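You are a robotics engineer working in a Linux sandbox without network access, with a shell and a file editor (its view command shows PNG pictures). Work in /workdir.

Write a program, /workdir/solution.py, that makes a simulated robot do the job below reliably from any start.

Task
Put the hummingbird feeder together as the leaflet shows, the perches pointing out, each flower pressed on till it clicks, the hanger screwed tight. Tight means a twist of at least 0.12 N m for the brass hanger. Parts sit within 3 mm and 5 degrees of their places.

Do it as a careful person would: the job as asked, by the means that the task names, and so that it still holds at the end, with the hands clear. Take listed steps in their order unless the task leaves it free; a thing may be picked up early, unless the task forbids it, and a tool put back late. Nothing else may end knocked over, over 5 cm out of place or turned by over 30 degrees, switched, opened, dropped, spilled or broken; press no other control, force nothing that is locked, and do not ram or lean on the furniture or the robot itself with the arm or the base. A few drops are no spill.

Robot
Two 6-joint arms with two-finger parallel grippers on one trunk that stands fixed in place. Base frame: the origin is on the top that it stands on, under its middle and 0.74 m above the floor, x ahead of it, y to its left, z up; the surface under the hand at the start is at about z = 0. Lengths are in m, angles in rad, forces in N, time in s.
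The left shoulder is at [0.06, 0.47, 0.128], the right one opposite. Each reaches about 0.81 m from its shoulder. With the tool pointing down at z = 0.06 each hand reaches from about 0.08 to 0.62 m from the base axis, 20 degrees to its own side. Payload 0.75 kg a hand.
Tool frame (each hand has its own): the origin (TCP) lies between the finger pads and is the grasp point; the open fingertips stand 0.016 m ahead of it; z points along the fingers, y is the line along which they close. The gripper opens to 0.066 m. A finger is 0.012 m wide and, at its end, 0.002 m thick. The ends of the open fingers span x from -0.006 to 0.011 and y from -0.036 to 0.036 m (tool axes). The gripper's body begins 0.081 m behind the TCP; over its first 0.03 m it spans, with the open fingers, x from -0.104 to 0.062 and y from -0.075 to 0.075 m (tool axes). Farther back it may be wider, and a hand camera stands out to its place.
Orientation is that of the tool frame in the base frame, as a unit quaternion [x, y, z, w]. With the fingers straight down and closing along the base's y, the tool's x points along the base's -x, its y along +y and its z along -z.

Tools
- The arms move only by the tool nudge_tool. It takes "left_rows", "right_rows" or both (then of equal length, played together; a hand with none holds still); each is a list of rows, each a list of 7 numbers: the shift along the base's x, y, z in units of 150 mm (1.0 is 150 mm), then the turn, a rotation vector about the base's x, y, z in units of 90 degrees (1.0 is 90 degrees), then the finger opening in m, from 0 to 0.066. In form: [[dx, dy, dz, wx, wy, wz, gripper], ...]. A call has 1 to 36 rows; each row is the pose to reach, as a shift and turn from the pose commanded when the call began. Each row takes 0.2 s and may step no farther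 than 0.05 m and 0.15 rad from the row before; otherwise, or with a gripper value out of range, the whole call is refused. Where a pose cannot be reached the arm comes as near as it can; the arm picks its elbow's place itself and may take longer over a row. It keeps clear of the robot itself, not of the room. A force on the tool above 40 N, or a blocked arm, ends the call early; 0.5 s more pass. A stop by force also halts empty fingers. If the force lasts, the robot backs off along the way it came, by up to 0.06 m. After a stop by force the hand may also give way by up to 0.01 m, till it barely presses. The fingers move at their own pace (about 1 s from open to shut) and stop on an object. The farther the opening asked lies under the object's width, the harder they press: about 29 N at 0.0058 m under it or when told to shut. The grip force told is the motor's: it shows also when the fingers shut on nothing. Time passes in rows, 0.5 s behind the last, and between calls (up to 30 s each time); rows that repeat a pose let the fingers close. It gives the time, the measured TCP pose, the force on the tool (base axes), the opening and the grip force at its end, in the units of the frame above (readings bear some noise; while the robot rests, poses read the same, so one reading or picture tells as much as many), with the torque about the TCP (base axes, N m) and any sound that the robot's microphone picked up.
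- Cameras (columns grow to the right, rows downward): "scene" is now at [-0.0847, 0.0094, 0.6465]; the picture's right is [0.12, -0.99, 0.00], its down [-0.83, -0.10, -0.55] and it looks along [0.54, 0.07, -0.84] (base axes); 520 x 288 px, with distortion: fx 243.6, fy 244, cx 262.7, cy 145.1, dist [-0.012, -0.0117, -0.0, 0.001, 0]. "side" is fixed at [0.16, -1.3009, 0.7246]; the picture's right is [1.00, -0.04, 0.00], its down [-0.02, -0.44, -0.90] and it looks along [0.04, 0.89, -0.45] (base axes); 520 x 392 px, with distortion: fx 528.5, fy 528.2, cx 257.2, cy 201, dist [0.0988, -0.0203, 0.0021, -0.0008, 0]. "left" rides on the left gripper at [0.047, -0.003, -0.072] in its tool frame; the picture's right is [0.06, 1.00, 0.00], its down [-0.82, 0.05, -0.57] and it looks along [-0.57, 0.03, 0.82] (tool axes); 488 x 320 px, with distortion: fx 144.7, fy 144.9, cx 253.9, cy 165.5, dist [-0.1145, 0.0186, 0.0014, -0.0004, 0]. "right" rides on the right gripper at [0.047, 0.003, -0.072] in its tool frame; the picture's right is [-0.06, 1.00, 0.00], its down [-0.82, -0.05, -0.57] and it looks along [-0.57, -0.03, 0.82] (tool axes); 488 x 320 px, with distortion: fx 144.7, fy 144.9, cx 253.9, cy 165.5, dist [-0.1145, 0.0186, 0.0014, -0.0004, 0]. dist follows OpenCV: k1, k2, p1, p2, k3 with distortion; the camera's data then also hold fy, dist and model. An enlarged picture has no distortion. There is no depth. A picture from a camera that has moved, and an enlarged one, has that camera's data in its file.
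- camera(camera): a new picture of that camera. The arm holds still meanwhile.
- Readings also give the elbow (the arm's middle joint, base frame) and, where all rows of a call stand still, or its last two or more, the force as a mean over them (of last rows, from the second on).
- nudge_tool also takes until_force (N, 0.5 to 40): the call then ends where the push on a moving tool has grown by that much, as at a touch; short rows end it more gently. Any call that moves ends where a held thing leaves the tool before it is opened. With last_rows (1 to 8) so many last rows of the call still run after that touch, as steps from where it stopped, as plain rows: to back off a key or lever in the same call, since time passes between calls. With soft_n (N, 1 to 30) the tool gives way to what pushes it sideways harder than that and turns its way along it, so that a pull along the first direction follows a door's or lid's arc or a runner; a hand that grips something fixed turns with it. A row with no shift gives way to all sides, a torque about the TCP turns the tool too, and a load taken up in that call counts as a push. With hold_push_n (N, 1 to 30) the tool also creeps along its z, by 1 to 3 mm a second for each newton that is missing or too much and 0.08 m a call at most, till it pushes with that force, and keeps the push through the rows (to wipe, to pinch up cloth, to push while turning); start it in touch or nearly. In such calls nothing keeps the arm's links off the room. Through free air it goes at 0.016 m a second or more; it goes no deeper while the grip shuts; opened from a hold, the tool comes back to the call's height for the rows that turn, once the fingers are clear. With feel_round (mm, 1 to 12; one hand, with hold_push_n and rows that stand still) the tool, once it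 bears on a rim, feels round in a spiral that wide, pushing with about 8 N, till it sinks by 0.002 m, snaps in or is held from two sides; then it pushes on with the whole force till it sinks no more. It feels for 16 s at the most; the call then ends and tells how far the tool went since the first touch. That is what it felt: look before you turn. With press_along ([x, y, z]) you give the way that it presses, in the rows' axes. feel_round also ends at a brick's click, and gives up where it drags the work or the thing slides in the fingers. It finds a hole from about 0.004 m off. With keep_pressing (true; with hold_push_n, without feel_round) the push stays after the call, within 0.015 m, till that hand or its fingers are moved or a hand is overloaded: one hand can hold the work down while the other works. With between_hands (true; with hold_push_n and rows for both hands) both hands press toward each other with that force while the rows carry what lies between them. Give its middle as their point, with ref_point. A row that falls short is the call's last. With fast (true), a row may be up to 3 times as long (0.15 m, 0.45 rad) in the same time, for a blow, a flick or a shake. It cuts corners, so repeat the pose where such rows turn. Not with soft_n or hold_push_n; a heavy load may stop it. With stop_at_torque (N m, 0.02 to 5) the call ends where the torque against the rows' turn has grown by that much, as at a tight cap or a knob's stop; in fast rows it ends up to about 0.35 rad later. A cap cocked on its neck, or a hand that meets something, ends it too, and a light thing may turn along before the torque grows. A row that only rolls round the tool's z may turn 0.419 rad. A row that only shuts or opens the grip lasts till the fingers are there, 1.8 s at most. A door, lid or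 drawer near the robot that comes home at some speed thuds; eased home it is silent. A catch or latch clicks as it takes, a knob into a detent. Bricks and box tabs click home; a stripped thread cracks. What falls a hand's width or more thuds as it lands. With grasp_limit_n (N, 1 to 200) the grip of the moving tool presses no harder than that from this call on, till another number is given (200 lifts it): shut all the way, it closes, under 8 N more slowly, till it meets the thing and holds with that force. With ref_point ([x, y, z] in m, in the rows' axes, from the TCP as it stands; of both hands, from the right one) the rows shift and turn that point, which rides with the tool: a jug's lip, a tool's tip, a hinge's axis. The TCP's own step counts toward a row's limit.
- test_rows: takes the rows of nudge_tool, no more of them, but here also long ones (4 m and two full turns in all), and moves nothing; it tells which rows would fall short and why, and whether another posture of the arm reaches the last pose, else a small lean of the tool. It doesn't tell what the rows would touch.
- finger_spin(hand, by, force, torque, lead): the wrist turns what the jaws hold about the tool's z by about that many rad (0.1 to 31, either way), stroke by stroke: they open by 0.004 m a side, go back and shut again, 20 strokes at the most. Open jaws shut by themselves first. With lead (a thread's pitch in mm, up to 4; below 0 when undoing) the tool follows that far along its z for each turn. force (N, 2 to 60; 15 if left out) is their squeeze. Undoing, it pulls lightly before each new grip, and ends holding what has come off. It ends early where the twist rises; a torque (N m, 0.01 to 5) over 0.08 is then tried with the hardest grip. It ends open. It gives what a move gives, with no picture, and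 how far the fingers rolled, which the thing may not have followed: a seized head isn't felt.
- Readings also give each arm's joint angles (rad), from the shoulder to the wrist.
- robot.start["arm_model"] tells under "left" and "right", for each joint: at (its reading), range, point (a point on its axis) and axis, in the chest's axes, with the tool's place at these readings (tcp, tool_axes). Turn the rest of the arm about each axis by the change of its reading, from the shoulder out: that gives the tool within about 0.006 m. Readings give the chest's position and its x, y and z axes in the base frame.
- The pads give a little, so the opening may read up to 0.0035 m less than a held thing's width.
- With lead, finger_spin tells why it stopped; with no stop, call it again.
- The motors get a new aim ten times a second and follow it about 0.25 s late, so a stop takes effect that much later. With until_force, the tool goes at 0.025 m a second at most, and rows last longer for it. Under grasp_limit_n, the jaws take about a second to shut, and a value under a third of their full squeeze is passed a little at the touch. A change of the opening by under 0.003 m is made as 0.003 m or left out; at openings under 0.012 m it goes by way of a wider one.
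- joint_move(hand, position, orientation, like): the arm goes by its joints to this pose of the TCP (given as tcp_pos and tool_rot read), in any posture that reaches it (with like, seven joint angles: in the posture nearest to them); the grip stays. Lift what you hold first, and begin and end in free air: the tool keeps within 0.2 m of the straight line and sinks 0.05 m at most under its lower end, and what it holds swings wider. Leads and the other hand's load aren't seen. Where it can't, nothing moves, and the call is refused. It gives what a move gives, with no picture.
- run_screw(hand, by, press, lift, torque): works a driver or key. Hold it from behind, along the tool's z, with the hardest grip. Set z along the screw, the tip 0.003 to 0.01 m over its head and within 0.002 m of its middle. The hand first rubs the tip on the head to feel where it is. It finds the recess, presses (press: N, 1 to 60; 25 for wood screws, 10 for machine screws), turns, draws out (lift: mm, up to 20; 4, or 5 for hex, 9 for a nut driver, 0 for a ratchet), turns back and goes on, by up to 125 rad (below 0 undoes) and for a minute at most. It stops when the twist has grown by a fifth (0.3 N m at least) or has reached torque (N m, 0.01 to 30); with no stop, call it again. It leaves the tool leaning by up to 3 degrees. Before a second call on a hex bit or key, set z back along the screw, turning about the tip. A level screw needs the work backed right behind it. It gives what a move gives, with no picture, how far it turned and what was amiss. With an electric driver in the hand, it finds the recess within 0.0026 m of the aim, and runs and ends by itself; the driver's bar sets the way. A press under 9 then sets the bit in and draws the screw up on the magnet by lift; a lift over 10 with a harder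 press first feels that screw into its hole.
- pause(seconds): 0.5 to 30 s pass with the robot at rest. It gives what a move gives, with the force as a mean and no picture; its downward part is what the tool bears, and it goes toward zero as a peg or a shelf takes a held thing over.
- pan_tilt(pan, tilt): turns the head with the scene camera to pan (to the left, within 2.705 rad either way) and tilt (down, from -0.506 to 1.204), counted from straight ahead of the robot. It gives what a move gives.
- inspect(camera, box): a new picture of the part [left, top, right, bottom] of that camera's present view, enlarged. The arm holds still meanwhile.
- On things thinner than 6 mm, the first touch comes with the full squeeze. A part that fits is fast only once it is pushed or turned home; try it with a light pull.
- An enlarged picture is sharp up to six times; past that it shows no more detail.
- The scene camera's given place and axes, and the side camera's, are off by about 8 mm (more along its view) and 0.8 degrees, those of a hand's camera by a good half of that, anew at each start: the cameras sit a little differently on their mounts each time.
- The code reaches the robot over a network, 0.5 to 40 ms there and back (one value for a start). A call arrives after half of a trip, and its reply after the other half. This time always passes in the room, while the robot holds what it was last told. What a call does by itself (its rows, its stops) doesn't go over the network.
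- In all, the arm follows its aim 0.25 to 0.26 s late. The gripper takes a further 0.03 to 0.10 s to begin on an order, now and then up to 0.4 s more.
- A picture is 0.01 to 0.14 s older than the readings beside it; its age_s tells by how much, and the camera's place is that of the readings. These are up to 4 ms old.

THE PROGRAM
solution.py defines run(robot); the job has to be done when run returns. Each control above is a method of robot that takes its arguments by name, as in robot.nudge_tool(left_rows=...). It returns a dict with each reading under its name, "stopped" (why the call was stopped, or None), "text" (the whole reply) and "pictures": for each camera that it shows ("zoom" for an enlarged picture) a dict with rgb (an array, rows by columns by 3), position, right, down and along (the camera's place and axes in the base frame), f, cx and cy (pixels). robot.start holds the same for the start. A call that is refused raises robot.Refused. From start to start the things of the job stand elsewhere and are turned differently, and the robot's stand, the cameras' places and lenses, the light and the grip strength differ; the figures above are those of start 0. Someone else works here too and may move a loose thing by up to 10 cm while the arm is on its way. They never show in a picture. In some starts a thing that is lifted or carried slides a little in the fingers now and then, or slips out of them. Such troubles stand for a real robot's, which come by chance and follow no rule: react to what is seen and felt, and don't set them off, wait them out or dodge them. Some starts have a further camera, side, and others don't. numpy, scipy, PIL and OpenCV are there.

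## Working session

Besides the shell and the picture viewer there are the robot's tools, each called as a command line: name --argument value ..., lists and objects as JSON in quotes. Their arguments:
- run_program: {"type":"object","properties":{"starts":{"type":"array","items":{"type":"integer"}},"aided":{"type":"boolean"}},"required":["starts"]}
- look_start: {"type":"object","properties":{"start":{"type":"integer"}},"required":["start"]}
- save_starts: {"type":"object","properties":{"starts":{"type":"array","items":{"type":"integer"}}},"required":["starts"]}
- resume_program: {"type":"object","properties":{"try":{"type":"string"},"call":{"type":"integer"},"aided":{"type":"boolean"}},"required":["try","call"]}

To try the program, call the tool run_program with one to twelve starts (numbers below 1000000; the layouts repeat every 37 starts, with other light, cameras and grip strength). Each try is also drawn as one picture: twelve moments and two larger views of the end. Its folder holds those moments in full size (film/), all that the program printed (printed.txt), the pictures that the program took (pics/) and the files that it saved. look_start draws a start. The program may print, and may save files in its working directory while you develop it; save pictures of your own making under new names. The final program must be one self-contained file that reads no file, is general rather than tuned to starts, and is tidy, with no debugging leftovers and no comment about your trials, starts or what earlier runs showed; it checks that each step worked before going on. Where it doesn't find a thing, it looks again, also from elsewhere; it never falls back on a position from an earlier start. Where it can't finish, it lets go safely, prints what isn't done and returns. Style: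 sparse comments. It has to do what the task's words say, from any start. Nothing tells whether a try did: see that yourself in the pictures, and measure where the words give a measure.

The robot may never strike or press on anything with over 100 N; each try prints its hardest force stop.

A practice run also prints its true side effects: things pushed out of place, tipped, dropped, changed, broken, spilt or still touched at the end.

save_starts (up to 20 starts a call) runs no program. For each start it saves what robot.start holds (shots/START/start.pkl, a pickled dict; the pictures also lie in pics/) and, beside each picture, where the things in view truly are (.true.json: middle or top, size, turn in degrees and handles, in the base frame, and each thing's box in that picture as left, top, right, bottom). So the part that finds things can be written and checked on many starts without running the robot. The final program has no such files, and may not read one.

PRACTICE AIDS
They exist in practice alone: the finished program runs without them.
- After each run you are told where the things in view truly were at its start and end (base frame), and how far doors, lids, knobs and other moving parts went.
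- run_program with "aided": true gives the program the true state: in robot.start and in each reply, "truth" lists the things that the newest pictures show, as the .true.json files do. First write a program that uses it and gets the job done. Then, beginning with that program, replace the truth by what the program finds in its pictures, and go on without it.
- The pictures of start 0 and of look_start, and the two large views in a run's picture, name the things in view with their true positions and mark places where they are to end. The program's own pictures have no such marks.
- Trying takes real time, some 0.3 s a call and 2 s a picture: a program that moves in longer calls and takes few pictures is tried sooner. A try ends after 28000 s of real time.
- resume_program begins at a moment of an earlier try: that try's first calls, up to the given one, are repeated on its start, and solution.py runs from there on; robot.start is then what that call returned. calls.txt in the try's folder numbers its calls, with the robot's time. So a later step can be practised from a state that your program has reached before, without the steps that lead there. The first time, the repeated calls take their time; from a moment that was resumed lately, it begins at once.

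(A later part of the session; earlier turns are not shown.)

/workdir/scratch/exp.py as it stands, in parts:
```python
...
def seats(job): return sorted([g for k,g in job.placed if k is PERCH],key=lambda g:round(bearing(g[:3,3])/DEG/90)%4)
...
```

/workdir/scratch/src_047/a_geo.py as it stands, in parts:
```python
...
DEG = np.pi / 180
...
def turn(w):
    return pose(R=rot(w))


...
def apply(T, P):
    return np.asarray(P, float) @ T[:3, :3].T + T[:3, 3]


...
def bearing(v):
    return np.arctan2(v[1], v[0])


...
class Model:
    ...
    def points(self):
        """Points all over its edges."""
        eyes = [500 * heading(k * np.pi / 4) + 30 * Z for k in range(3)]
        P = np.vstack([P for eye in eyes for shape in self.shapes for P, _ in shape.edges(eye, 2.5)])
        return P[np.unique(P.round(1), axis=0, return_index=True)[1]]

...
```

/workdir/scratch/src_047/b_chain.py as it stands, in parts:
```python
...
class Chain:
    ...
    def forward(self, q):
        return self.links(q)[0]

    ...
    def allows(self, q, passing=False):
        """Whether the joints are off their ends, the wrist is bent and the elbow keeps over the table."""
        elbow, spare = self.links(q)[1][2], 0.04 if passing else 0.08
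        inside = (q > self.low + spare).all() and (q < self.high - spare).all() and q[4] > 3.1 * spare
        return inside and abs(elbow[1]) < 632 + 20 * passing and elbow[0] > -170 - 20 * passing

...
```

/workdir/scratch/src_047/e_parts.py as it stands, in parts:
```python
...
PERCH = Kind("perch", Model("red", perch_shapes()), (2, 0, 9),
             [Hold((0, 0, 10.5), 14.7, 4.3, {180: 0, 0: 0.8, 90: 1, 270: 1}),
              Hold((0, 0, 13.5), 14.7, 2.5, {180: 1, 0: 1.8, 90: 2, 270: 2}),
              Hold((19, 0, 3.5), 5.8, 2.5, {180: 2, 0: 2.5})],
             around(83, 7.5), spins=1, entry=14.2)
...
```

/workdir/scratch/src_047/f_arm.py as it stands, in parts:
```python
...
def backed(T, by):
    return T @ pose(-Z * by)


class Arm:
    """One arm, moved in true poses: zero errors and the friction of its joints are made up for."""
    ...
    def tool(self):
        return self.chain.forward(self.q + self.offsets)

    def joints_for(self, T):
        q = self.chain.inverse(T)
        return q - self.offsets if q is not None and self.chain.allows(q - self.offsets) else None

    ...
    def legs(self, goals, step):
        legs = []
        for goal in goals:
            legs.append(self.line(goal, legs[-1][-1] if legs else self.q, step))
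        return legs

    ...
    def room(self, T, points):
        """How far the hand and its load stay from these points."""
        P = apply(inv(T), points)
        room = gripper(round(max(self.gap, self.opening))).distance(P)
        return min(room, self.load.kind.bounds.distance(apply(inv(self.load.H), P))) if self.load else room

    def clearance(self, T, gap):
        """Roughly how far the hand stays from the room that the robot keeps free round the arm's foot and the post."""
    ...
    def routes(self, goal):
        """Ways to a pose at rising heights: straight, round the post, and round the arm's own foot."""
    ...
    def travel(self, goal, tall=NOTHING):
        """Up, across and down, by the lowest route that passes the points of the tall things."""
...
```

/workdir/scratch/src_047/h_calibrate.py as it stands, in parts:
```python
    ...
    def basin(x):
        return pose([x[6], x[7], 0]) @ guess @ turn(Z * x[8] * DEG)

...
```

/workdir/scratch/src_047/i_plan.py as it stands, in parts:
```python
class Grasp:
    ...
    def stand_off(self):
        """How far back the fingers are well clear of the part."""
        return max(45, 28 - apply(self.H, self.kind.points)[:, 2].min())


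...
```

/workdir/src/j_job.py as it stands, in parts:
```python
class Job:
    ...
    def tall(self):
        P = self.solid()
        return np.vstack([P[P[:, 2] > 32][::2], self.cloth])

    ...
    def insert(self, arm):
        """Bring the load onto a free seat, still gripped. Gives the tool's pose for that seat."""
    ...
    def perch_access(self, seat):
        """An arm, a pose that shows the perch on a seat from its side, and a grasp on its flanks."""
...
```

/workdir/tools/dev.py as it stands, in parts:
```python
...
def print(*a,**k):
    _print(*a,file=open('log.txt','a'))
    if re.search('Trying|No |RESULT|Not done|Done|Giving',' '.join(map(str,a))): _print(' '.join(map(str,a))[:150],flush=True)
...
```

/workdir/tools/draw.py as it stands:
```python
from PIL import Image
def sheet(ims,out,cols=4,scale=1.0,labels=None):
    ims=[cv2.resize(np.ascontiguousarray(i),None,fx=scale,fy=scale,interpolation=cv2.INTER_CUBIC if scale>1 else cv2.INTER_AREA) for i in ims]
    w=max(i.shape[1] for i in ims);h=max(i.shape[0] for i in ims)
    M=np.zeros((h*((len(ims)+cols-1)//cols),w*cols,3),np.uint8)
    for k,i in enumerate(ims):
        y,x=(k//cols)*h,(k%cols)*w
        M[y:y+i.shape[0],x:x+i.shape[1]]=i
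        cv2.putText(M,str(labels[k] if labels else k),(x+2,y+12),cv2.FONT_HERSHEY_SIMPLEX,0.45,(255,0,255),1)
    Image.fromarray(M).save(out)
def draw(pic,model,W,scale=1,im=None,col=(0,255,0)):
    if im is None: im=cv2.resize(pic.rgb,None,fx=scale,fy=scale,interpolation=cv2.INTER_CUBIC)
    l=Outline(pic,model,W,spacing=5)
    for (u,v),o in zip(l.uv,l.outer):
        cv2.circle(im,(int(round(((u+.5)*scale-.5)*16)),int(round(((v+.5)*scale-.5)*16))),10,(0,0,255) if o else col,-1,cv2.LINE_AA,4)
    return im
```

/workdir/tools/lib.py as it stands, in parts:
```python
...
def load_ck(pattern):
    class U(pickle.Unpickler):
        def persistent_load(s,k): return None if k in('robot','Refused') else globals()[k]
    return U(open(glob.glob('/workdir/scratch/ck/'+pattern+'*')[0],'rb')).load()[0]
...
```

```bash
cd /workdir && for s in 27 28 3 5 8 11 14 19 21 22; do echo "== $s"; grep -E "DROOP" runs/050_start$s/log.txt | sed -E 's/.*DROOP ([0-9]) #[0-9]+ score ([0-9.]+)[^[]*\[([^]]*)\] TRUE(.*)/\1 \2 \3 |\4/' | awk '{printf "%s s%s rx%s ry%s rz%s %s %s %s %s\n",$1,$2,$6,$7,$8,$10,$11,$12,$13}' | head -22; done
```

```text
== 27
0 s0.97 rx-1.2 ry4.1 rz1.1 0:5/0 1:5/0 2:5/0 3:5/0
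1 s0.95 rx-1.8 ry4.8 rz0.2 0:0/1 1:5/0 2:5/0 3:5/0
2 s0.95 rx-1.2 ry5.3 rz-0.2 0:0/1 1:1/0 2:5/0 3:5/0
0 s0.98 rx-0.9 ry-1. rz1.8 0:0/1 1:1/0 2:5/0 3:5/0
1 s0.93 rx-1.1 ry0.6 rz-0.2 0:0/1 1:1/0 2:5/0 3:5/0
2 s0.96 rx-1.3 ry5.2 rz-0. 0:0/1 1:1/0 2:5/0 3:5/0
0 s0.98 rx-0.9 ry-0.9 rz1.9 0:1/1 1:1/0 2:1/0 3:5/0
1 s0.93 rx-1. ry0.2 rz-0. 0:1/1 1:1/0 2:1/0 3:5/0
2 s0.96 rx-1.2 ry1.2 rz-0.4 0:1/1 1:1/0 2:1/0 3:5/0
0 s0.99 rx-0.3 ry-0.3 rz1.2 0:1/1 1:1/0 2:1/0 3:5/0
1 s0.93 rx-0.8 ry0.5 rz0.2 0:1/1 1:1/0 2:1/0 3:5/0
2 s0.97 rx-1.3 ry1.1 rz-0.3 0:1/1 1:1/0 2:1/0 3:5/0
0 s0.96 rx-0.4 ry-0.5 rz1.2 0:1/1 1:1/0 2:1/0 3:5/0
1 s0.95 rx-0.7 ry0.2 rz-0.1 0:1/1 1:1/0 2:1/0 3:5/0
2 s0.96 rx-0.7 ry0.3 rz0.2 0:1/1 1:1/0 2:1/0 3:5/0
0 s0.97 rx-0.7 ry-0.4 rz1.3 0:1/1 1:1/0 2:1/0 3:5/0
1 s0.92 rx-1. ry0.5 rz0.1 0:1/1 1:1/0 2:1/0 3:5/0
2 s0.96 rx-1.2 ry0.8 rz-0.2 0:1/1 1:1/0 2:1/0 3:5/0
0 s0.95 rx-0.6 ry-0.5 rz1.4 0:1/1 1:1/0 2:1/0 3:5/0
1 s0.93 rx-1. ry0.2 rz-0.3 0:1/1 1:1/0 2:1/0 3:5/0
2 s0.96 rx-1.3 ry1.4 rz-0.4 0:1/1 1:1/0 2:1/0 3:5/0
0 s0.97 rx-0.6 ry-0.8 rz1.2 0:1/1 1:1/0 2:1/0 3:5/0
== 28
0 s0.96 rx0.5 ry5.2 rz0.5 0:5/0 1:5/0 2:5/0 3:5/0
1 s1.00 rx-0.6 ry3.8 rz0.9 0:0/0 1:5/0 2:5/0 3:5/0
2 s0.98 rx-0.4 ry5. rz0. 0:0/0 1:0/0 2:5/0 3:5/0
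3 s0.94 rx-0.3 ry4.1 rz0.4 0:0/0 1:0/0 2:0/0 3:5/0
0 s0.97 rx0.5 ry0.8 rz0.1 0:1/0 1:1/0 2:0/0 3:0/0
1 s0.97 rx-0.8 ry0.5 rz0.2 0:1/0 1:1/0 2:0/0 3:0/0
2 s0.99 rx-0.2 ry0.5 rz0. 0:1/0 1:1/0 2:0/0 3:0/0
3 s0.92 rx-0.1 ry-0.9 rz0. 0:1/0 1:1/0 2:0/0 3:0/0
== 3
0 s0.99 rx-0.9 ry4.7 rz0.3 0:5/0 1:5/0 2:5/0 3:5/0
1 s0.97 rx0.6 ry5.1 rz-0.1 0:0/-1 1:5/0 2:5/0 3:5/0
2 s0.98 rx-0.6 ry4.6 rz-0. 0:0/-1 1:3/0 2:5/0 3:5/0
3 s0.97 rx-1.3 ry4.3 rz0.9 0:2/0 1:4/0 2:5/0 3:5/0
0 s1.00 rx-0.7 ry2.3 rz-0.4 0:2/0 1:4/0 2:5/0 3:0/0
1 s0.99 rx0.5 ry3.7 rz-0.3 0:2/0 1:4/0 2:5/0 3:0/0
2 s0.92 rx1.4 ry3.9 rz-0.8 0:2/0 1:3/0 2:5/0 3:0/0
3 s0.91 rx-0.5 ry-0.4 rz-0.2 0:2/0 1:3/0 2:5/0 3:0/0
0 s1.00 rx-0.8 ry2.1 rz-0.1 0:2/0 1:3/0 2:5/0 3:0/0
1 s1.00 rx0.6 ry2. rz0. 0:2/0 1:3/0 2:5/0 3:0/0
2 s0.93 rx0.9 ry3.9 rz-0.5 0:2/0 1:3/0 2:5/0 3:0/0
3 s0.98 rx-0.2 ry-0.7 rz-0.2 0:2/0 1:3/0 2:5/0 3:0/0
0 s0.99 rx-0.5 ry1.6 rz0.2 0:2/0 1:3/0 2:5/0 3:0/0
1 s1.00 rx0.4 ry2.1 rz-0.1 0:2/0 1:3/0 2:5/0 3:0/0
2 s0.98 rx1.1 ry4.8 rz-0. 0:2/0 1:3/0 2:5/0 3:0/0
3 s1.00 rx-0.5 ry-0.8 rz-0.3 0:2/0 1:3/0 2:5/0 3:0/0
0 s0.98 rx-0.7 ry1.6 rz0.2 0:2/0 1:3/0 2:5/0 3:0/0
1 s0.99 rx0.3 ry2.3 rz-0.1 0:2/0 1:3/0 2:5/0 3:0/0
2 s0.96 rx1.1 ry4.1 rz-0.6 0:2/0 1:3/0 2:5/0 3:0/0
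3 s0.98 rx-0.2 ry-0.5 rz-0. 0:2/0 1:3/0 2:5/0 3:0/0
0 s0.98 rx-0.8 ry1.8 rz0.1 0:2/0 1:3/0 2:5/0 3:0/0
1 s0.99 rx0.4 ry2.3 rz-0.3 0:2/0 1:3/0 2:5/0 3:0/0
== 5
0 s1.00 rx0.2 ry4.8 rz0.3 0:5/0 1:5/0 2:5/0 3:5/0
1 s0.96 rx-0.2 ry3.9 rz0.5 0:1/1 1:5/0 2:5/0 3:5/0
2 s0.97 rx-0.3 ry5.3 rz-0.1 0:1/1 1:0/1 2:5/0 3:5/0
3 s0.98 rx-0.8 ry4.6 rz0.3 0:1/1 1:0/1 2:5/0 3:5/0
0 s0.94 rx0.1 ry1.1 rz0.2 0:1/0 1:0/1 2:5/0 3:5/0
1 s0.94 rx-0. ry-0.4 rz0.6 0:1/0 1:0/1 2:5/0 3:5/0
2 s0.98 rx-0.5 ry5.1 rz-0.1 0:1/0 1:0/1 2:5/0 3:5/0
3 s1.00 rx-0.8 ry4.4 rz0.4 0:1/0 1:0/1 2:5/0 3:5/0
0 s0.94 rx0.2 ry1.9 rz0.4 0:2/0 1:1/1 2:5/0 3:2/0
1 s0.96 rx-0.1 ry-0.6 rz0.3 0:2/0 1:1/1 2:5/0 3:2/0
2 s0.98 rx-0.9 ry5.4 rz-0.2 0:2/0 1:1/1 2:5/0 3:2/0
3 s0.98 rx-0.4 ry1.9 rz0.2 0:2/0 1:1/1 2:5/0 3:2/0
0 s0.94 rx0. ry1.7 rz0.1 0:2/0 1:1/1 2:5/0 3:2/0
1 s0.96 rx-0.2 ry-0.6 rz0.5 0:2/0 1:1/1 2:5/0 3:2/0
2 s0.98 rx-0.8 ry5.2 rz-0.3 0:2/0 1:1/1 2:5/0 3:2/0
3 s0.98 rx-0.7 ry1.8 rz0. 0:2/0 1:1/1 2:5/0 3:2/0
0 s0.92 rx0.1 ry1.5 rz0.1 0:2/0 1:1/1 2:5/0 3:2/0
1 s0.94 rx-0.3 ry-0.4 rz0.8 0:2/0 1:1/1 2:5/0 3:2/0
2 s1.00 rx-0.5 ry5.2 rz-0.1 0:2/0 1:1/1 2:5/0 3:2/0
3 s0.99 rx-0.4 ry1.7 rz0.2 0:2/0 1:1/1 2:5/0 3:2/0
0 s0.92 rx0.1 ry1.4 rz-0. 0:2/0 1:1/1 2:5/0 3:2/0
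1 s0.95 rx-0.1 ry-0.4 rz0.4 0:2/0 1:1/1 2:5/0 3:2/0
== 8
0 s0.98 rx-0.9 ry5.4 rz0.1 0:5/0 1:5/0 2:5/0 3:5/0
1 s1.00 rx-0.9 ry4.6 rz-0.2 0:3/0 1:5/0 2:5/0 3:5/0
2 s0.97 rx-0.3 ry4.9 rz0.2 0:3/0 1:1/1 2:5/0 3:5/0
3 s0.93 rx-1.5 ry5.1 rz0.1 0:3/0 1:2/1 2:4/-1 3:5/0
0 s0.99 rx-0.1 ry3. rz0.5 0:3/0 1:2/1 2:5/0 3:1/0
1 s0.99 rx-0.2 ry1.1 rz1.2 0:3/0 1:2/1 2:5/0 3:1/0
2 s0.93 rx-0.5 ry4.8 rz-0.4 0:3/0 1:2/1 2:5/0 3:1/0
3 s0.92 rx-1.3 ry1.3 rz0.4 0:3/0 1:2/1 2:1/0 3:1/0
0 s0.99 rx-1.1 ry2.7 rz0.9 0:3/0 1:2/1 2:1/0 3:1/0
1 s1.00 rx-0.3 ry0.8 rz1.2 0:3/0 1:2/1 2:1/0 3:1/0
2 s0.99 rx-0.4 ry0.7 rz0.2 0:3/0 1:2/1 2:1/0 3:1/0
== 11
0 s1.00 rx-0.6 ry4.8 rz0.1 0:5/0 1:5/0 2:5/0 3:5/0
1 s0.96 rx0.8 ry4.9 rz0.1 0:1/0 1:5/0 2:5/0 3:5/0
2 s0.96 rx0.1 ry4.8 rz0.1 0:1/0 1:2/0 2:5/0 3:5/0
3 s0.95 rx-1. ry4.3 rz0.6 0:2/0 1:2/0 2:0/0 3:5/0
0 s0.96 rx-0.7 ry0.5 rz-0. 0:2/0 1:2/0 2:0/0 3:0/1
1 s0.98 rx0.4 ry1.3 rz-0. 0:2/0 1:2/0 2:0/0 3:0/1
2 s0.97 rx-0.2 ry-0.1 rz-0.4 0:2/0 1:2/0 2:0/0 3:0/1
3 s0.99 rx0. ry-0.9 rz0.1 0:2/0 1:2/0 2:0/0 3:0/1
== 14
0 s0.94 rx-0.9 ry4.4 rz0.7 0:5/0 1:5/0 2:5/0 3:5/0
1 s1.00 rx-1. ry4.6 rz0.5 0:0/1 1:5/0 2:5/0 3:5/0
2 s0.96 rx0.4 ry5.2 rz0.2 0:0/1 1:5/0 2:5/0 3:5/0
3 s1.00 rx-0.6 ry4.5 rz0.3 0:1/1 1:5/0 2:2/0 3:5/0
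0 s0.96 rx-0.7 ry-0.4 rz1.3 0:1/1 1:5/0 2:2/0 3:1/0
1 s1.00 rx-0.7 ry4.8 rz0. 0:1/1 1:5/0 2:2/0 3:1/0
2 s0.96 rx0.2 ry2.3 rz0.4 0:1/1 1:3/0 2:2/0 3:1/0
3 s1.00 rx-0.2 ry0.6 rz-0.1 0:1/1 1:3/0 2:2/0 3:1/0
0 s0.98 rx-0.4 ry-0.1 rz1.1 0:1/1 1:3/0 2:2/0 3:1/0
1 s0.98 rx-0.8 ry2.6 rz0.1 0:1/1 1:3/0 2:2/0 3:1/0
== 19
0 s0.97 rx-0.9 ry5.8 rz-0.3 0:5/0 1:5/0 2:5/0 3:5/0
1 s1.00 rx-0.8 ry4.4 rz0.3 0:1/0 1:5/0 2:5/0 3:5/0
2 s0.98 rx-0.7 ry5.4 rz-0. 0:2/-1 1:1/-1 2:5/0 3:5/0
3 s0.97 rx0.9 ry4. rz-0.8 0:2/0 1:1/0 2:5/0 3:5/0
0 s0.94 rx-0.6 ry2.6 rz-0.2 0:2/0 1:2/0 2:5/0 3:4/1
1 s0.97 rx-0.9 ry1.2 rz-0.2 0:2/0 1:2/0 2:5/0 3:4/1
2 s0.99 rx-0.3 ry5.6 rz0.1 0:2/0 1:2/0 2:5/0 3:4/1
3 s0.95 rx0.7 ry3.5 rz-0.5 0:3/0 1:2/0 2:1/0 3:5/0
0 s0.97 rx-0.3 ry2.5 rz-0. 0:3/0 1:2/0 2:2/1 3:0/2
1 s0.99 rx-0.8 ry1.5 rz-0.2 0:3/0 1:2/0 2:2/1 3:0/2
2 s0.98 rx-0.6 ry1.9 rz0.3 0:3/0 1:2/0 2:2/1 3:0/2
3 s0.92 rx0.9 ry-1.5 rz0.4 0:3/0 1:2/0 2:2/1 3:0/2
== 21
0 s0.98 rx-0.7 ry4. rz0.4 0:5/0 1:5/0 2:5/0 3:5/0
1 s0.97 rx0.6 ry5. rz0.2 0:1/0 1:5/0 2:5/0 3:5/0
2 s0.97 rx-0.1 ry4. rz0.6 0:1/0 1:4/-1 2:5/0 3:5/0
3 s0.97 rx-1.1 ry4.1 rz0.7 0:2/0 1:5/0 2:0/-2 3:5/0
0 s0.98 rx-0.4 ry0.4 rz0.7 0:2/0 1:5/0 2:0/-2 3:0/0
1 s0.98 rx0.1 ry4.1 rz0.6 0:2/0 1:5/0 2:0/-2 3:0/0
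2 s0.97 rx0.2 ry-0.8 rz-1.4 0:2/0 1:5/0 2:0/-2 3:0/0
3 s0.96 rx-0.4 ry-1.3 rz1. 0:2/0 1:5/0 2:0/-2 3:0/0
0 s0.98 rx-0.3 ry0.9 rz0.2 0:2/0 1:5/0 2:0/-2 3:0/0
1 s0.97 rx-1.2 ry4.5 rz0.3 0:2/0 1:5/0 2:0/-2 3:0/0
2 s0.98 rx-0. ry-0.2 rz-1.4 0:2/0 1:5/0 2:0/-2 3:0/0
3 s0.97 rx-0.4 ry-0.8 rz0.9 0:2/0 1:5/0 2:0/-2 3:0/0
0 s0.99 rx-0.1 ry0.5 rz0.5 0:2/0 1:5/0 2:0/-2 3:0/0
1 s0.97 rx-0.5 ry4.4 rz0.6 0:2/0 1:5/0 2:0/-2 3:0/0
2 s0.97 rx0.2 ry-0.4 rz-1.1 0:2/0 1:4/0 2:1/-2 3:1/0
3 s0.94 rx-0.7 ry-1.2 rz1. 0:2/0 1:4/0 2:1/-2 3:1/0
0 s0.99 rx-0.4 ry1.6 rz0.1 0:2/0 1:4/0 2:1/-2 3:1/0
1 s0.98 rx-0.9 ry3.7 rz0.4 0:2/0 1:4/0 2:1/-2 3:1/0
2 s0.98 rx-0. ry-0.2 rz-1.1 0:2/0 1:4/0 2:1/-2 3:1/0
3 s0.98 rx-0.5 ry-0.7 rz0.8 0:2/0 1:4/0 2:1/-2 3:1/0
0 s0.98 rx0.1 ry1.1 rz0.3 0:2/0 1:4/0 2:1/-2 3:1/0
1 s0.98 rx-0.5 ry3.9 rz0.1 0:2/0 1:4/0 2:1/-2 3:1/0
== 22
0 s0.95 rx0.5 ry4.5 rz-0.1 0:5/0 1:5/0 2:5/0 3:5/0
1 s0.99 rx-0.6 ry4.6 rz0.3 0:0/1 1:5/0 2:5/0 3:5/0
2 s0.97 rx-0.8 ry5.3 rz-0.3 0:1/1 1:1/0 2:5/0 3:5/0
3 s0.98 rx-0.4 ry4.8 rz0.4 0:1/1 1:1/0 2:5/0 3:5/0
0 s0.98 rx0.4 ry1.3 rz0.5 0:1/0 1:2/0 2:5/-1 3:2/-1
1 s0.99 rx-0.4 ry1. rz0.1 0:1/0 1:2/0 2:5/-1 3:2/-1
2 s0.97 rx-0.4 ry4.9 rz-0.3 0:1/0 1:2/0 2:5/-1 3:2/-1
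3 s1.00 rx-0.3 ry1.4 rz-0.5 0:1/0 1:2/0 2:2/0 3:2/-1
0 s0.97 rx0.3 ry1.5 rz0.6 0:1/0 1:2/0 2:2/0 3:2/-1
1 s0.99 rx-0.7 ry1.1 rz0.3 0:1/0 1:2/0 2:2/0 3:2/-1
2 s0.98 rx-0.7 ry2.2 rz-0.3 0:1/0 1:2/0 2:2/0 3:2/-1
```

```bash
cd /workdir && awk '/CHECKPOINT ant moat/{f=1} f' runs/050_start27/log.txt | grep -v "HANGER" | cut -c1-330 | head -60
```

```text
[ 734   905] CHECKPOINT ant moat call 734 t 905.1
[ 739   905]   feeder #167 score 0.94/0.86 share 1.00 [253.4 -25.    2.8] tilt 0@66 yaw -38
[ 739   905] survey #168
[ 743   914] identify hanger #169 #170 score 0.97/0.61 share 1.00 [439.4 325.5  10.8] tilt 0@-13 yaw 89
[ 743   914]   grasp left lay width 24 pitch 0 tilt 0 side 242 skew [0. 0. 0.] tests 18
[ 745   919]   follow hanger #171 score 0.97/0.70 share 1.00 [ 1.5  0.4  0.2 -0.2 -3.5 -6.8]
[ 752   927]   picked gap 24.0 force 28.4
[ 752   927]   vantage [12.1 21.9 31. ] tilt 0 side 241 at [254.5 -16.3 109.5]
[ 754   930]   held #172 score 0.93/0.89 share 0.94 hold moved [-0.1  0.1  0.2] [ 0.8  4.2 -7. ]
[ 755   930]   feeder #173 score 0.91/0.87 share 0.65 [-0.8  1.1 -0.4  0.7 -0.1 -0.1]
[ 755   930]   vantage [23.3 -9.  31. ] tilt 5 side 159 at [253.  -17.3 109.3]
[ 757   934]   held #174 score 0.91/0.69 share 0.94 hold moved [ 0.7 -0.3 -0.9] [ 0.2 -0.2  0.6]
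[ 758   934]   feeder #175 score 0.86/0.87 share 0.63 [ 0.5 -1.1  1.  -0.1  0.4  0.2]
[ 767   959]    >> nudge_tool the left tool went since the first touch: [0.0007, 0.0081, -0.0039]
[ 768   959]   lower [0.4 1.4 8.6] [0.9 0.9 9. ] [ 0.7 -0.2  9.9] [-0.9 -1.3  9.1] [-1.  -0.2  7.2] ![-0.3  0.1  3.8]F2 ![-0.1 -0.   3.5]F11 FELT[ 0.9  8.1 -0.2] gap 23.7
[ 769   961]   vantage [ 20.4 -14.4  31. ] tilt 4 side 145 at [254.2 -18.9 109.5]
[ 771   963]   held #176 score 0.90/0.82 share 0.94 hold moved [ 1.  -0.1 -1.4] [0.4 1.5 9.9]
[ 772   963]   feeder #177 score 0.13/0.19 share 0.61 [-1.4 -0.8  2.3  0.   0.1 -1.2]
[ 773   963]   feeder #178 score 0.50/0.53 share 0.68 [274.3 -30.   20. ] tilt 0@-42 yaw -55
[ 773   963]   feeder #179 score 0.38/0.35 share 0.71 [284.8 -20.2   8.4] tilt 1@-156 yaw -58
Trying again: the basin is not where it was
[ 780   974]   feeder #180 score 0.15/0.26 share 1.00 [314.8 591.1   9.6] tilt 0@-5 yaw -46
[ 781   974]   feeder #181 score 0.16/0.29 share 1.00 [ 554.8 -253.9   -5.4] tilt 0@-64 yaw -23
[ 782   974]   feeder #182 score 0.04/0.07 share 1.00 [248.  -54.9  -2. ] tilt 0@-79 yaw -75
[ 782   974] survey #183
[ 783   986]    >> nudge_tool stopped in row 11 (left hand): the force on the tool passed its limit at 48 N (the readings are from after the stop); the commanded pose is now the measured one
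[ 784   987]    SHORT stopped in row 11 (l wanted [ 96.6  -0.6 220.4  -1.   87.8  34.7] q [ 76.6 -28.9 225.6  -4.6 106.7  31.8] slack 237
[ 793   993]   feeder #184 score 0.92/0.84 share 1.00 [267.9 489.1  -5.1] tilt 1@110 yaw -48
[ 793   993] survey #185
[ 795   996]   feeder #186 score 0.93/0.88 share 1.00 [-4.6  5.5 -0.6 -0.3  0.2 -0.3]
[ 795   996]   follow hanger #187 score 0.93/0.85 share 1.00 [ -0.5  -0.3   0.5  -0.5  -2.2 -15.1]
[ 795   996]   follow hanger #188 score 0.70/0.89 share 1.00 [ -0.9   0.9   0.5   3.1   1.8 -14.5]
[ 795   996]   follow hanger #189 score 0.56/0.84 share 1.00 [-0.5  0.8  0.4  1.1  0.  11. ]
[ 795   996]   follow hanger #190 score 0.57/0.88 share 1.00 [-0.1  1.2  0.6  1.9  0.1  2.8]
[ 795   996]   follow hanger #191 score 0.60/0.87 share 1.00 [ 0.6  1.2  0.6  2.6 -1.6  1.5]
[ 795   996]   follow hanger #192 score 0.94/0.87 share 1.00 [ 0.4  0.5  0.5 -0.1  1.7 13.1]
[ 799  1005]   feeder #193 score 0.89/0.82 share 0.67 [-2.1 -0.8 -0.1  0.3 -0.1 -0. ]
[ 827  1034]   stroke -10/20 -12/19 3/15 11/15 7/21 6/15 4/13 7/18 4/19 2/16 8/17 8/17 9/18 10/17 6/20 7/19 11/17 8/18 -7/15 -7/4 tips [  0.6  -1.1 106.1]
[ 832  1047]   feeder #194 score 0.92/0.84 share 0.64 [ 0.1 -0.2  0.2  0.1 -0.  -0. ]
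[ 858  1075]   stroke 7/24 4/19 6/17 11/14 10/17 3/16 10/16 11/16 5/14 7/18 8/15 4/18 8/16 8/21 8/22 8/21 7/20 10/17 -10/15 -9/6 tips [  1.1  -0.5 107.1]
[ 863  1087]   feeder #195 score 0.94/0.86 share 0.62 [ 0.5  0.9 -0.2 -0.1  0.  -1. ]
[ 891  1117]   stroke 4/23 5/19 7/17 4/16 8/17 8/14 8/20 9/17 12/20 11/18 11/18 10/17 6/17 8/13 4/18 7/17 6/19 5/18 -5/12 -10/8 tips [  1.4   1.  107.2]
[ 896  1130]   feeder #196 score 0.92/0.86 share 0.62 [-0.1  0.2  0.  -0.1  0.  -0. ]
[ 921  1156]   stroke -9/21 -8/19 8/16 12/13 7/17 5/18 9/15 7/17 12/13 7/16 6/19 4/20 8/17 7/18 8/21 8/19 7/24 13/19 -10/12 -14/6 tips [  0.5  -0.5 106.1]
[ 925  1164]   feeder #197 score 0.89/0.83 share 0.66 [ 2.1  2.2 -0.5 -0.3 -0.1 -0.8]
[ 941  1181]   stroke 4/20 6/21 4/16 9/15 15/18 18/18 24/19 29/21 41/19 -1/13 -19/4 tips [ -0.7  -2.7 108. ]
[ 945  1189]   feeder #198 score 0.94/0.85 share 0.65 [-2.6  0.  -0.4  0.2  0.1  0.1]
[ 960  1202]   stroke -3/20 -2/19 2/19 27/17 39/18 -6/13 -11/8 tips [  0.4   0.2 106.7]
[ 961  1204]   confirm hanger True real 1952
[ 963  1209] CHECKPOINT hanger call 963 t 1208.7
[ 963  1209] access 0 left view side 90 tilt 30 hold [ 0.   0.  10.5] side -180 tilt 12 tests 18
[ 966  1216]   feeder #199 score 0.86/0.70 share 0.29 [ 0.5 -1.8  2.4  0.2 -0.1 -0.2]
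[ 966  1216]   follow perch #200 score 0.97/0.90 share 0.93 [-0.4 -1.1  0.4 -1.1  0.9  1.1]
[ 966  1216]   DROOP 0 #201 score 0.97/0.89 share 0.96 [-0.4 -1.   0.6 -1.2  4.1  1.1] TRUE 0:5/0 1:5/0 2:5/0 3:5/0
[ 968  1221]   follow perch #202 score 0.96/0.89 share 0.86 [ 0.4  2.1  0.5  0.5  0.5 -0.8]
[ 976  1232] access 1 left view side 90 tilt 30 hold [ 0.   0.  10.5] side -180 tilt 12 tests 18
[ 978  1236]   feeder #203 score 0.92/0.69 share 0.26 [ 2.7  0.9 -0.9 -0.1  0.3  0.3]
[ 978  1236]   follow perch #204 score 0.93/0.78 share 0.96 [-0.3 -0.7  0.7 -1.6  0.9  0.9]
[ 978  1236]   DROOP 1 #205 score 0.95/0.78 share 1.00 [-0.4 -0.1  1.4 -1.8  4.8  0.2] TRUE 0:0/1 1:5/0 2:5/0 3:5/0
[ 980  1244]   follow perch #206 score 0.87/0.90 share 0.88 [ 0.7  2.1  0.9  0.7 -0.3 -0.6]
```

View /workdir/runs/050_start27/film.png

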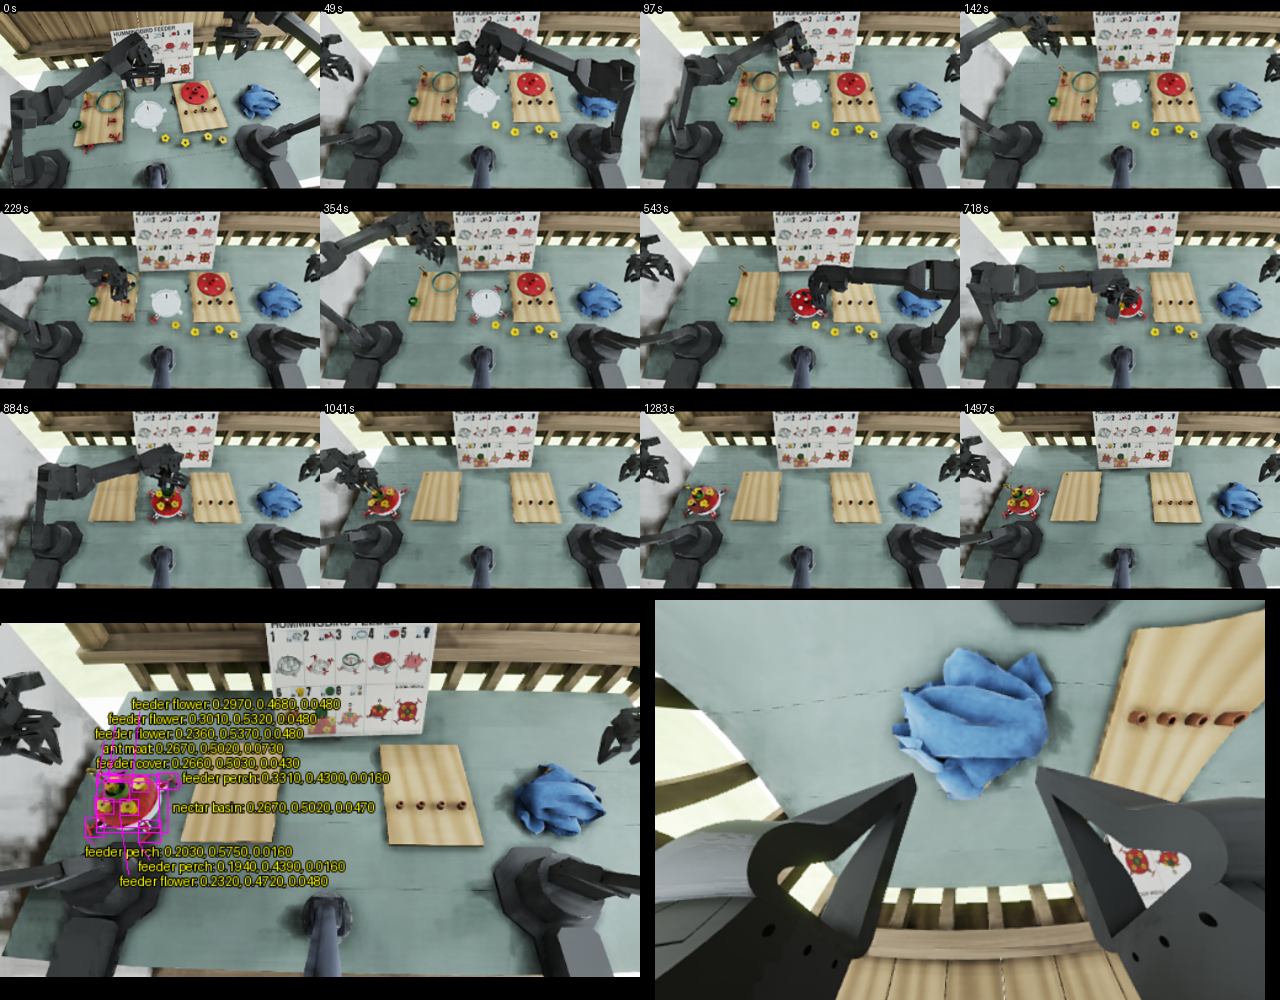

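```bash
cd /workdir && cat tools/lib.py tools/sub.py; for s in 3 5 21; do echo == $s; awk '/CHECKPOINT hanger/{f=1} f' runs/050_start$s/log.txt | grep -E "CHECK|access|Trying|SHORT" | cut -c1-200 | head -12; done; grep -B12 -A6 "finds no way\|cannot reach" runs/050_start19/log.txt | grep -v HANGER | cut -c1-220
```

```text
import glob,pickle,sys
for _f in sorted(glob.glob('/workdir/src/[a-y]_*.py')):
    exec(compile(open(_f).read(),_f,'exec'))
np.set_printoptions(precision=2,suppress=True,linewidth=200)
exec(open('/workdir/tools/draw.py').read())
def load(run): return pickle.load(open(glob.glob(f'/workdir/runs/{run}*/log.pkl')[0],'rb'))
def load_ck(pattern):
    class U(pickle.Unpickler):
        def persistent_load(s,k): return None if k in('robot','Refused') else globals()[k]
    return U(open(glob.glob('/workdir/scratch/ck/'+pattern+'*')[0],'rb')).load()[0]
class _U(pickle.Unpickler):
    def persistent_load(s,k): return None if k in('robot','Refused') else globals()[k]
def ld(run,n):
    things=_U(open(glob.glob(f'/workdir/runs/{run}*/dbg/{n:03d}_*.pkl')[0],'rb')).load()
    for p in things:
        if isinstance(p,Picture): p.smooth=cv2.GaussianBlur(p.rgb.astype(np.float32),(0,0),0.7)
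    return things
def sub(p,a,b):
    p='/workdir/'+p if '/' in p else __import__('glob').glob('/workdir/src/'+p+'_*.py')[0]
    s=open(p).read(); assert s.count(a)==1,(p,a,s.count(a)); open(p,'w').write(s.replace(a,b))
def swap(p,name,new,indent='    '):
    import re,glob
    p=glob.glob('/workdir/src/'+p+'_*.py')[0]; s=open(p).read()
    if indent: m=re.search(r'    def %s\(self.*?(?=\n    def |\n    # |\n    @|\n\n\S|\Z)'%name,s,re.S)
    else: m=re.search(r'^def %s\(.*?(?=\n\n\S|\Z)'%name,s,re.S|re.M)
    assert m,name
    open(p,'w').write(s[:m.start()]+new.lstrip('\n')+s[m.end():])
== 3
[1014  1219] CHECKPOINT hanger call 1014 t 1218.9
[1014  1219] access 0 left view side 90 tilt 30 hold [ 0.   0.  10.5] side 180 tilt 12 tests 50
[1034  1240] access 1 left view side -90 tilt 30 hold [ 0.   0.  10.5] side -0 tilt 23 tests 57
[1080  1282] access 2 right view side 90 tilt 30 hold [19.   0.   3.5] side -0 tilt 36 tests 80
[1101  1314] access 3 right view side 90 tilt 30 hold [ 0.   0.  10.5] side -180 tilt 11 tests 83
[1119  1355] access 0 left view side 90 tilt 30 hold [ 0.   0.  10.5] side 180 tilt 11 tests 84
[1123  1364] access 1 left view side -90 tilt 30 hold [ 0.   0.  10.5] side 180 tilt 12 tests 85
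[1188  1420] access 2 left view side -90 tilt 15 hold [ 0.   0.  10.5] side 180 tilt 12 tests 122
Trying again: the left arm finds no way to [ 93. -59.  72.]
[1198  1440] access 3 right view side -90 tilt 30 hold [ 0.   0.  10.5] side 180 tilt 12 tests 124
[1201  1448] access 0 left view side 90 tilt 30 hold [ 0.   0.  10.5] side -180 tilt 12 tests 124
[1205  1457] access 1 left view side -90 tilt 30 hold [ 0.   0.  10.5] side 180 tilt 12 tests 125
== 5
[ 971  1250] CHECKPOINT hanger call 971 t 1249.5
[ 971  1250] access 0 right view side -90 tilt 30 hold [ 0.   0.  10.5] side -180 tilt 12 tests 14
[ 984  1274] access 1 left view side 90 tilt 30 hold [ 0.   0.  10.5] side 180 tilt 12 tests 14
[ 998  1295] access 2 left view side 90 tilt 30 hold [ 0.   0.  10.5] side -180 tilt 12 tests 15
Trying again: the left arm finds no way to [160.  59.  72.]
[1006  1310] access 3 right view side 90 tilt 30 hold [ 0.   0.  10.5] side -180 tilt 12 tests 17
[1019  1334] access 0 right view side -90 tilt 30 hold [ 0.   0.  10.5] side -180 tilt 12 tests 17
[1023  1345] access 1 left view side 90 tilt 30 hold [ 0.   0.  10.5] side -180 tilt 12 tests 17
[1026  1348] access 2 left view side 90 tilt 30 hold [ 0.   0.  10.5] side 180 tilt 12 tests 18
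Trying again: the left arm finds no way to [160.  60.  73.]
[1034  1364] access 3 right view side 90 tilt 30 hold [ 0.   0.  10.5] side -180 tilt 12 tests 20
[1049  1389] access 0 right view side -90 tilt 30 hold [ 0.   0.  10.5] side -180 tilt 12 tests 20
== 21
[ 870  1096] CHECKPOINT hanger call 870 t 1096.0
[ 870  1096] access 0 left view side 90 tilt 30 hold [ 0.   0.  10.5] side 180 tilt 1 tests 14
[ 884  1117] access 1 left view side -90 tilt 30 hold [ 0.   0.  13.5] side -180 tilt 1 tests 16
[ 901  1153] access 2 right view side 90 tilt 30 hold [ 0.   0.  10.5] side 180 tilt 0 tests 16
[ 914  1177] access 3 right view side 90 tilt 30 hold [ 0.   0.  10.5] side 180 tilt 12 tests 16
[ 928  1207] access 0 left view side 90 tilt 30 hold [ 0.   0.  10.5] side -180 tilt 0 tests 16
[ 933  1216] access 1 left view side 90 tilt 30 hold [ 0.   0.  10.5] side -180 tilt 12 tests 18
[ 952  1260] access 2 right view side 90 tilt 30 hold [ 0.   0.  10.5] side 180 tilt 1 tests 20
[ 955  1267] access 3 right view side 90 tilt 30 hold [ 0.   0.  10.5] side 180 tilt 12 tests 20
[ 959  1282] access 0 left view side 90 tilt 30 hold [ 0.   0.  10.5] side -180 tilt 0 tests 20
[ 964  1291] access 1 left view side 90 tilt 30 hold [ 0.   0.  10.5] side -180 tilt 12 tests 22
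Trying again: the left arm finds no way to [124.  71.  73.]
[ 446   571]   vantage [-16.7 -18.6  45. ] tilt 12 side 48 at [271.7  78.1  59.1]
[ 449   579]   held #117 score 0.69/0.96 share 0.62 hold moved [-0.4  0.2  1. ] [-3.5 -0.6 11. ]
[ 450   579]   feeder #118 score 0.93/0.78 share 0.75 [-0.3 -0.1 -1.4 -0.5  0.3  0. ]
[ 450   579]   vantage [-17.8 -17.5  45. ] tilt 13 side 45 at [271.7  78.7  58.4]
[ 452   581]   held #119 score 0.91/0.39 share 0.64 hold moved [-1.2 -0.   0.3] [ -6.7 -17.2  15.1]
[ 453   581]   feeder #120 score 0.94/0.79 share 0.68 [-0.3  0.1  0.1 -0.1  0.1 -0. ]
[ 453   581]   vantage [ 18.  -17.4  45. ] tilt 31 side 136 at [280.1  77.4  57.3]
[ 456   592]   held #121 score 0.83/0.50 share 0.62 hold moved [ 0.7 -0.1  0.1] [ 1.1 11.3  1.6]
[ 457   592]   feeder #122 score 0.95/0.82 share 0.81 [ 0.5  1.2 -0.   0.1 -0.3  0. ]
[ 457   592]   vantage [ 13.2 -21.2  45. ] tilt 20 side 122 at [278.6  78.2  58.4]
[ 459   595]   held #123 score 0.97/0.84 share 0.51 hold moved [-0.1 -0.   1.4] [-0.6  7.1  2.4]
[ 460   595]   feeder #124 score 0.94/0.84 share 0.75 [ 0.4 -0.3 -0.1 -0.   0.   0. ]
Trying again: the right arm finds no way to [278.  79. 105.]
[ 467   601]   feeder #125 score 0.96/0.79 share 1.00 [251.5  50.6   3.4] tilt 0@-41 yaw -33
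[ 467   601] survey #126
[ 475   612]   set down [ 372.4 -357.4   -1. ] tilt 0@-165 yaw -64
[ 482   619] identify bee guard #127 #128 score 1.09/0.87 share 1.00 [ 373.1 -357.8   -1.1] tilt 1@-166 yaw 5 TRUE [ 372. -351.   13.] [0.0, 0.025] 0
[ 482   619]   grasp right lay width 14.9 pitch 24 tilt 23 side 224 skew [0. 0. 0.] tests 6
[ 484   624]   follow bee guard #129 score 1.23/0.94 share 1.00 [-0.4 -0.1  0.2 -2.3  0.7 -1.2]
--
[ 706   892]   seat ![ 0.   0.5 27.4]F1 ![ 0.3 -0.  21.7]F2 ![-0.4  1.1 14.4]F2 ![-0.6  0.9  9.2]F3 ![ 0.1 -0.1  2.9]F3 ![ 0.2 -0.2  1.4]F8
[ 711   897]   feeder #173 score 0.93/0.82 share 0.83 [-0.2  0.1  0.3 -0.1  0.2 -0.1]
[ 711   897]   follow ant moat #174 score 0.93/0.87 share 1.00 [-1.2 -0.1 -0.   0.9  1.2  7.4]
[ 711   897]   confirm ant moat True real 1154
[ 713   902] CHECKPOINT ant moat call 713 t 901.6
[ 718   902]   feeder #175 score 0.95/0.83 share 1.00 [252.4  49.7   2.7] tilt 0@-112 yaw -34
[ 718   902] survey #176
[ 722   910] identify hanger #177 #178 score 0.95/0.50 share 1.00 [493.  362.4  18.4] tilt 94@117 yaw -156
[ 722   910]   grasp left standing width 24 pitch 48 tilt 48 side -62 skew [0. 0. 0.] tests 19
[ 724   917]   follow hanger #179 score 0.95/0.94 share 1.00 [-2.1  0.   2.8  0.7  0.1 -0.7]
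[ 732   926]   picked gap 22.1 force 33.1
[ 733   926]   held #180 score 0.90/0.95 share 0.82 hold moved [-1.7  0.4  1.2] [ -7.6  -4.7 -10.3]
Trying again: the left arm cannot reach [240. 271.  23.]
[ 745   942]   feeder #181 score 0.95/0.83 share 1.00 [252.4  49.7   2.7] tilt 0@-113 yaw -34
[ 745   942] survey #182
[ 758   958]   feeder #183 score 0.95/0.83 share 1.00 [252.5  49.7   2.7] tilt 0@-112 yaw -34
[ 758   958] survey #184
[ 762   968] identify hanger #185 #186 score 0.95/0.75 share 1.00 [258.4 260.2  13.1] tilt 0@26 yaw 131
[ 762   968]   grasp left lay width 24 pitch 0 tilt 0 side 131 skew [0. 0. 0.] tests 19
```

```bash
cd /workdir && cat > scratch/t15.py <<'EOF'
import sys; sys.path.insert(0,'tools')
exec(open('tools/lib.py').read())
def fake(job):
    def glide(arm,path,free=True): arm.q=path[-1]; arm.aim=arm.q; arm.gap=arm.opening; arm.parked=False
    Arm.glide=glide
    Arm.hindered=lambda arm,path:[k for k,q in enumerate(path) if arm.clearance(arm.chain.forward(q+arm.offsets),arm.opening)<0]
def why(arm,goal,tall):
    least=min(8,*(arm.clearance(T,arm.opening)-2 for T in (arm.tool,goal)))
    print('  goal q',arm.joints_for(goal),'from',arm.q,'least',least,'room',arm.room(goal,tall))
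    for stops in arm.routes(goal):
        try: legs=arm.legs(stops+[goal],40)
        except Trouble as e: print('   ',len(stops),e); continue
        across=np.array(sum(legs[1:-1],legs[0][-1:]))
        poses=[arm.chain.forward(q+arm.offsets) for q in (*across,*(across[1:]+across[:-1])/2)]
        print('   ',len(stops),all(arm.chain.allows(q,passing=True) for q in across[1:-1]),'low %.0f room %.0f clear %.0f'%(min(map(arm.lowest,poses)),min(arm.room(T,tall) for T in poses),min(arm.clearance(T,arm.opening) for T in poses)))
if __name__=='__main__':
  for t in ('1249.5','1218.9','1096.0'):
    job=load_ck(t); fake(job); print(t,job.basin[:3,3],bearing(job.basin[:,0])/DEG)
    for n in list(range(4))*2:
        seat=PERCH.seats[n]
        try: arm,view,grasp=job.perch_access(seat)
        except Trouble as e: print(n,e); continue
        arm.opening=66; arm.travel(view,job.tall())
        W=job.basin@seat@turn(Y*5*DEG); arm.opening=grasp.opening
        goal=backed(grasp.tool(W),grasp.stand_off()); tall=np.vstack([job.tall(),apply(W,PERCH.points[::4])])
        try: arm.travel(goal,tall); print(n,arm.hand,'ok')
        except Trouble as e: print(n,e); why(arm,goal,tall)
EOF
python3 scratch/t15.py 2>&1 | head -120
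```

```text
1249.5 [250.35   7.38  -0.07] -32.151607764283284
0 right ok
1 left ok
2 left ok
3 right ok
0 right ok
1 left ok
2 left ok
3 right ok
1218.9 [175.43   2.6   -1.77] 40.806584517627485
0 left ok
1 left ok
2 right ok
3 right ok
0 left ok
1 left ok
2 right ok
3 right ok
1096.0 [198.23   3.53  -1.84] 45.11076174904068
0 left ok
1 left ok
2 right ok
3 right ok
0 left ok
1 left ok
2 right ok
3 right ok
```

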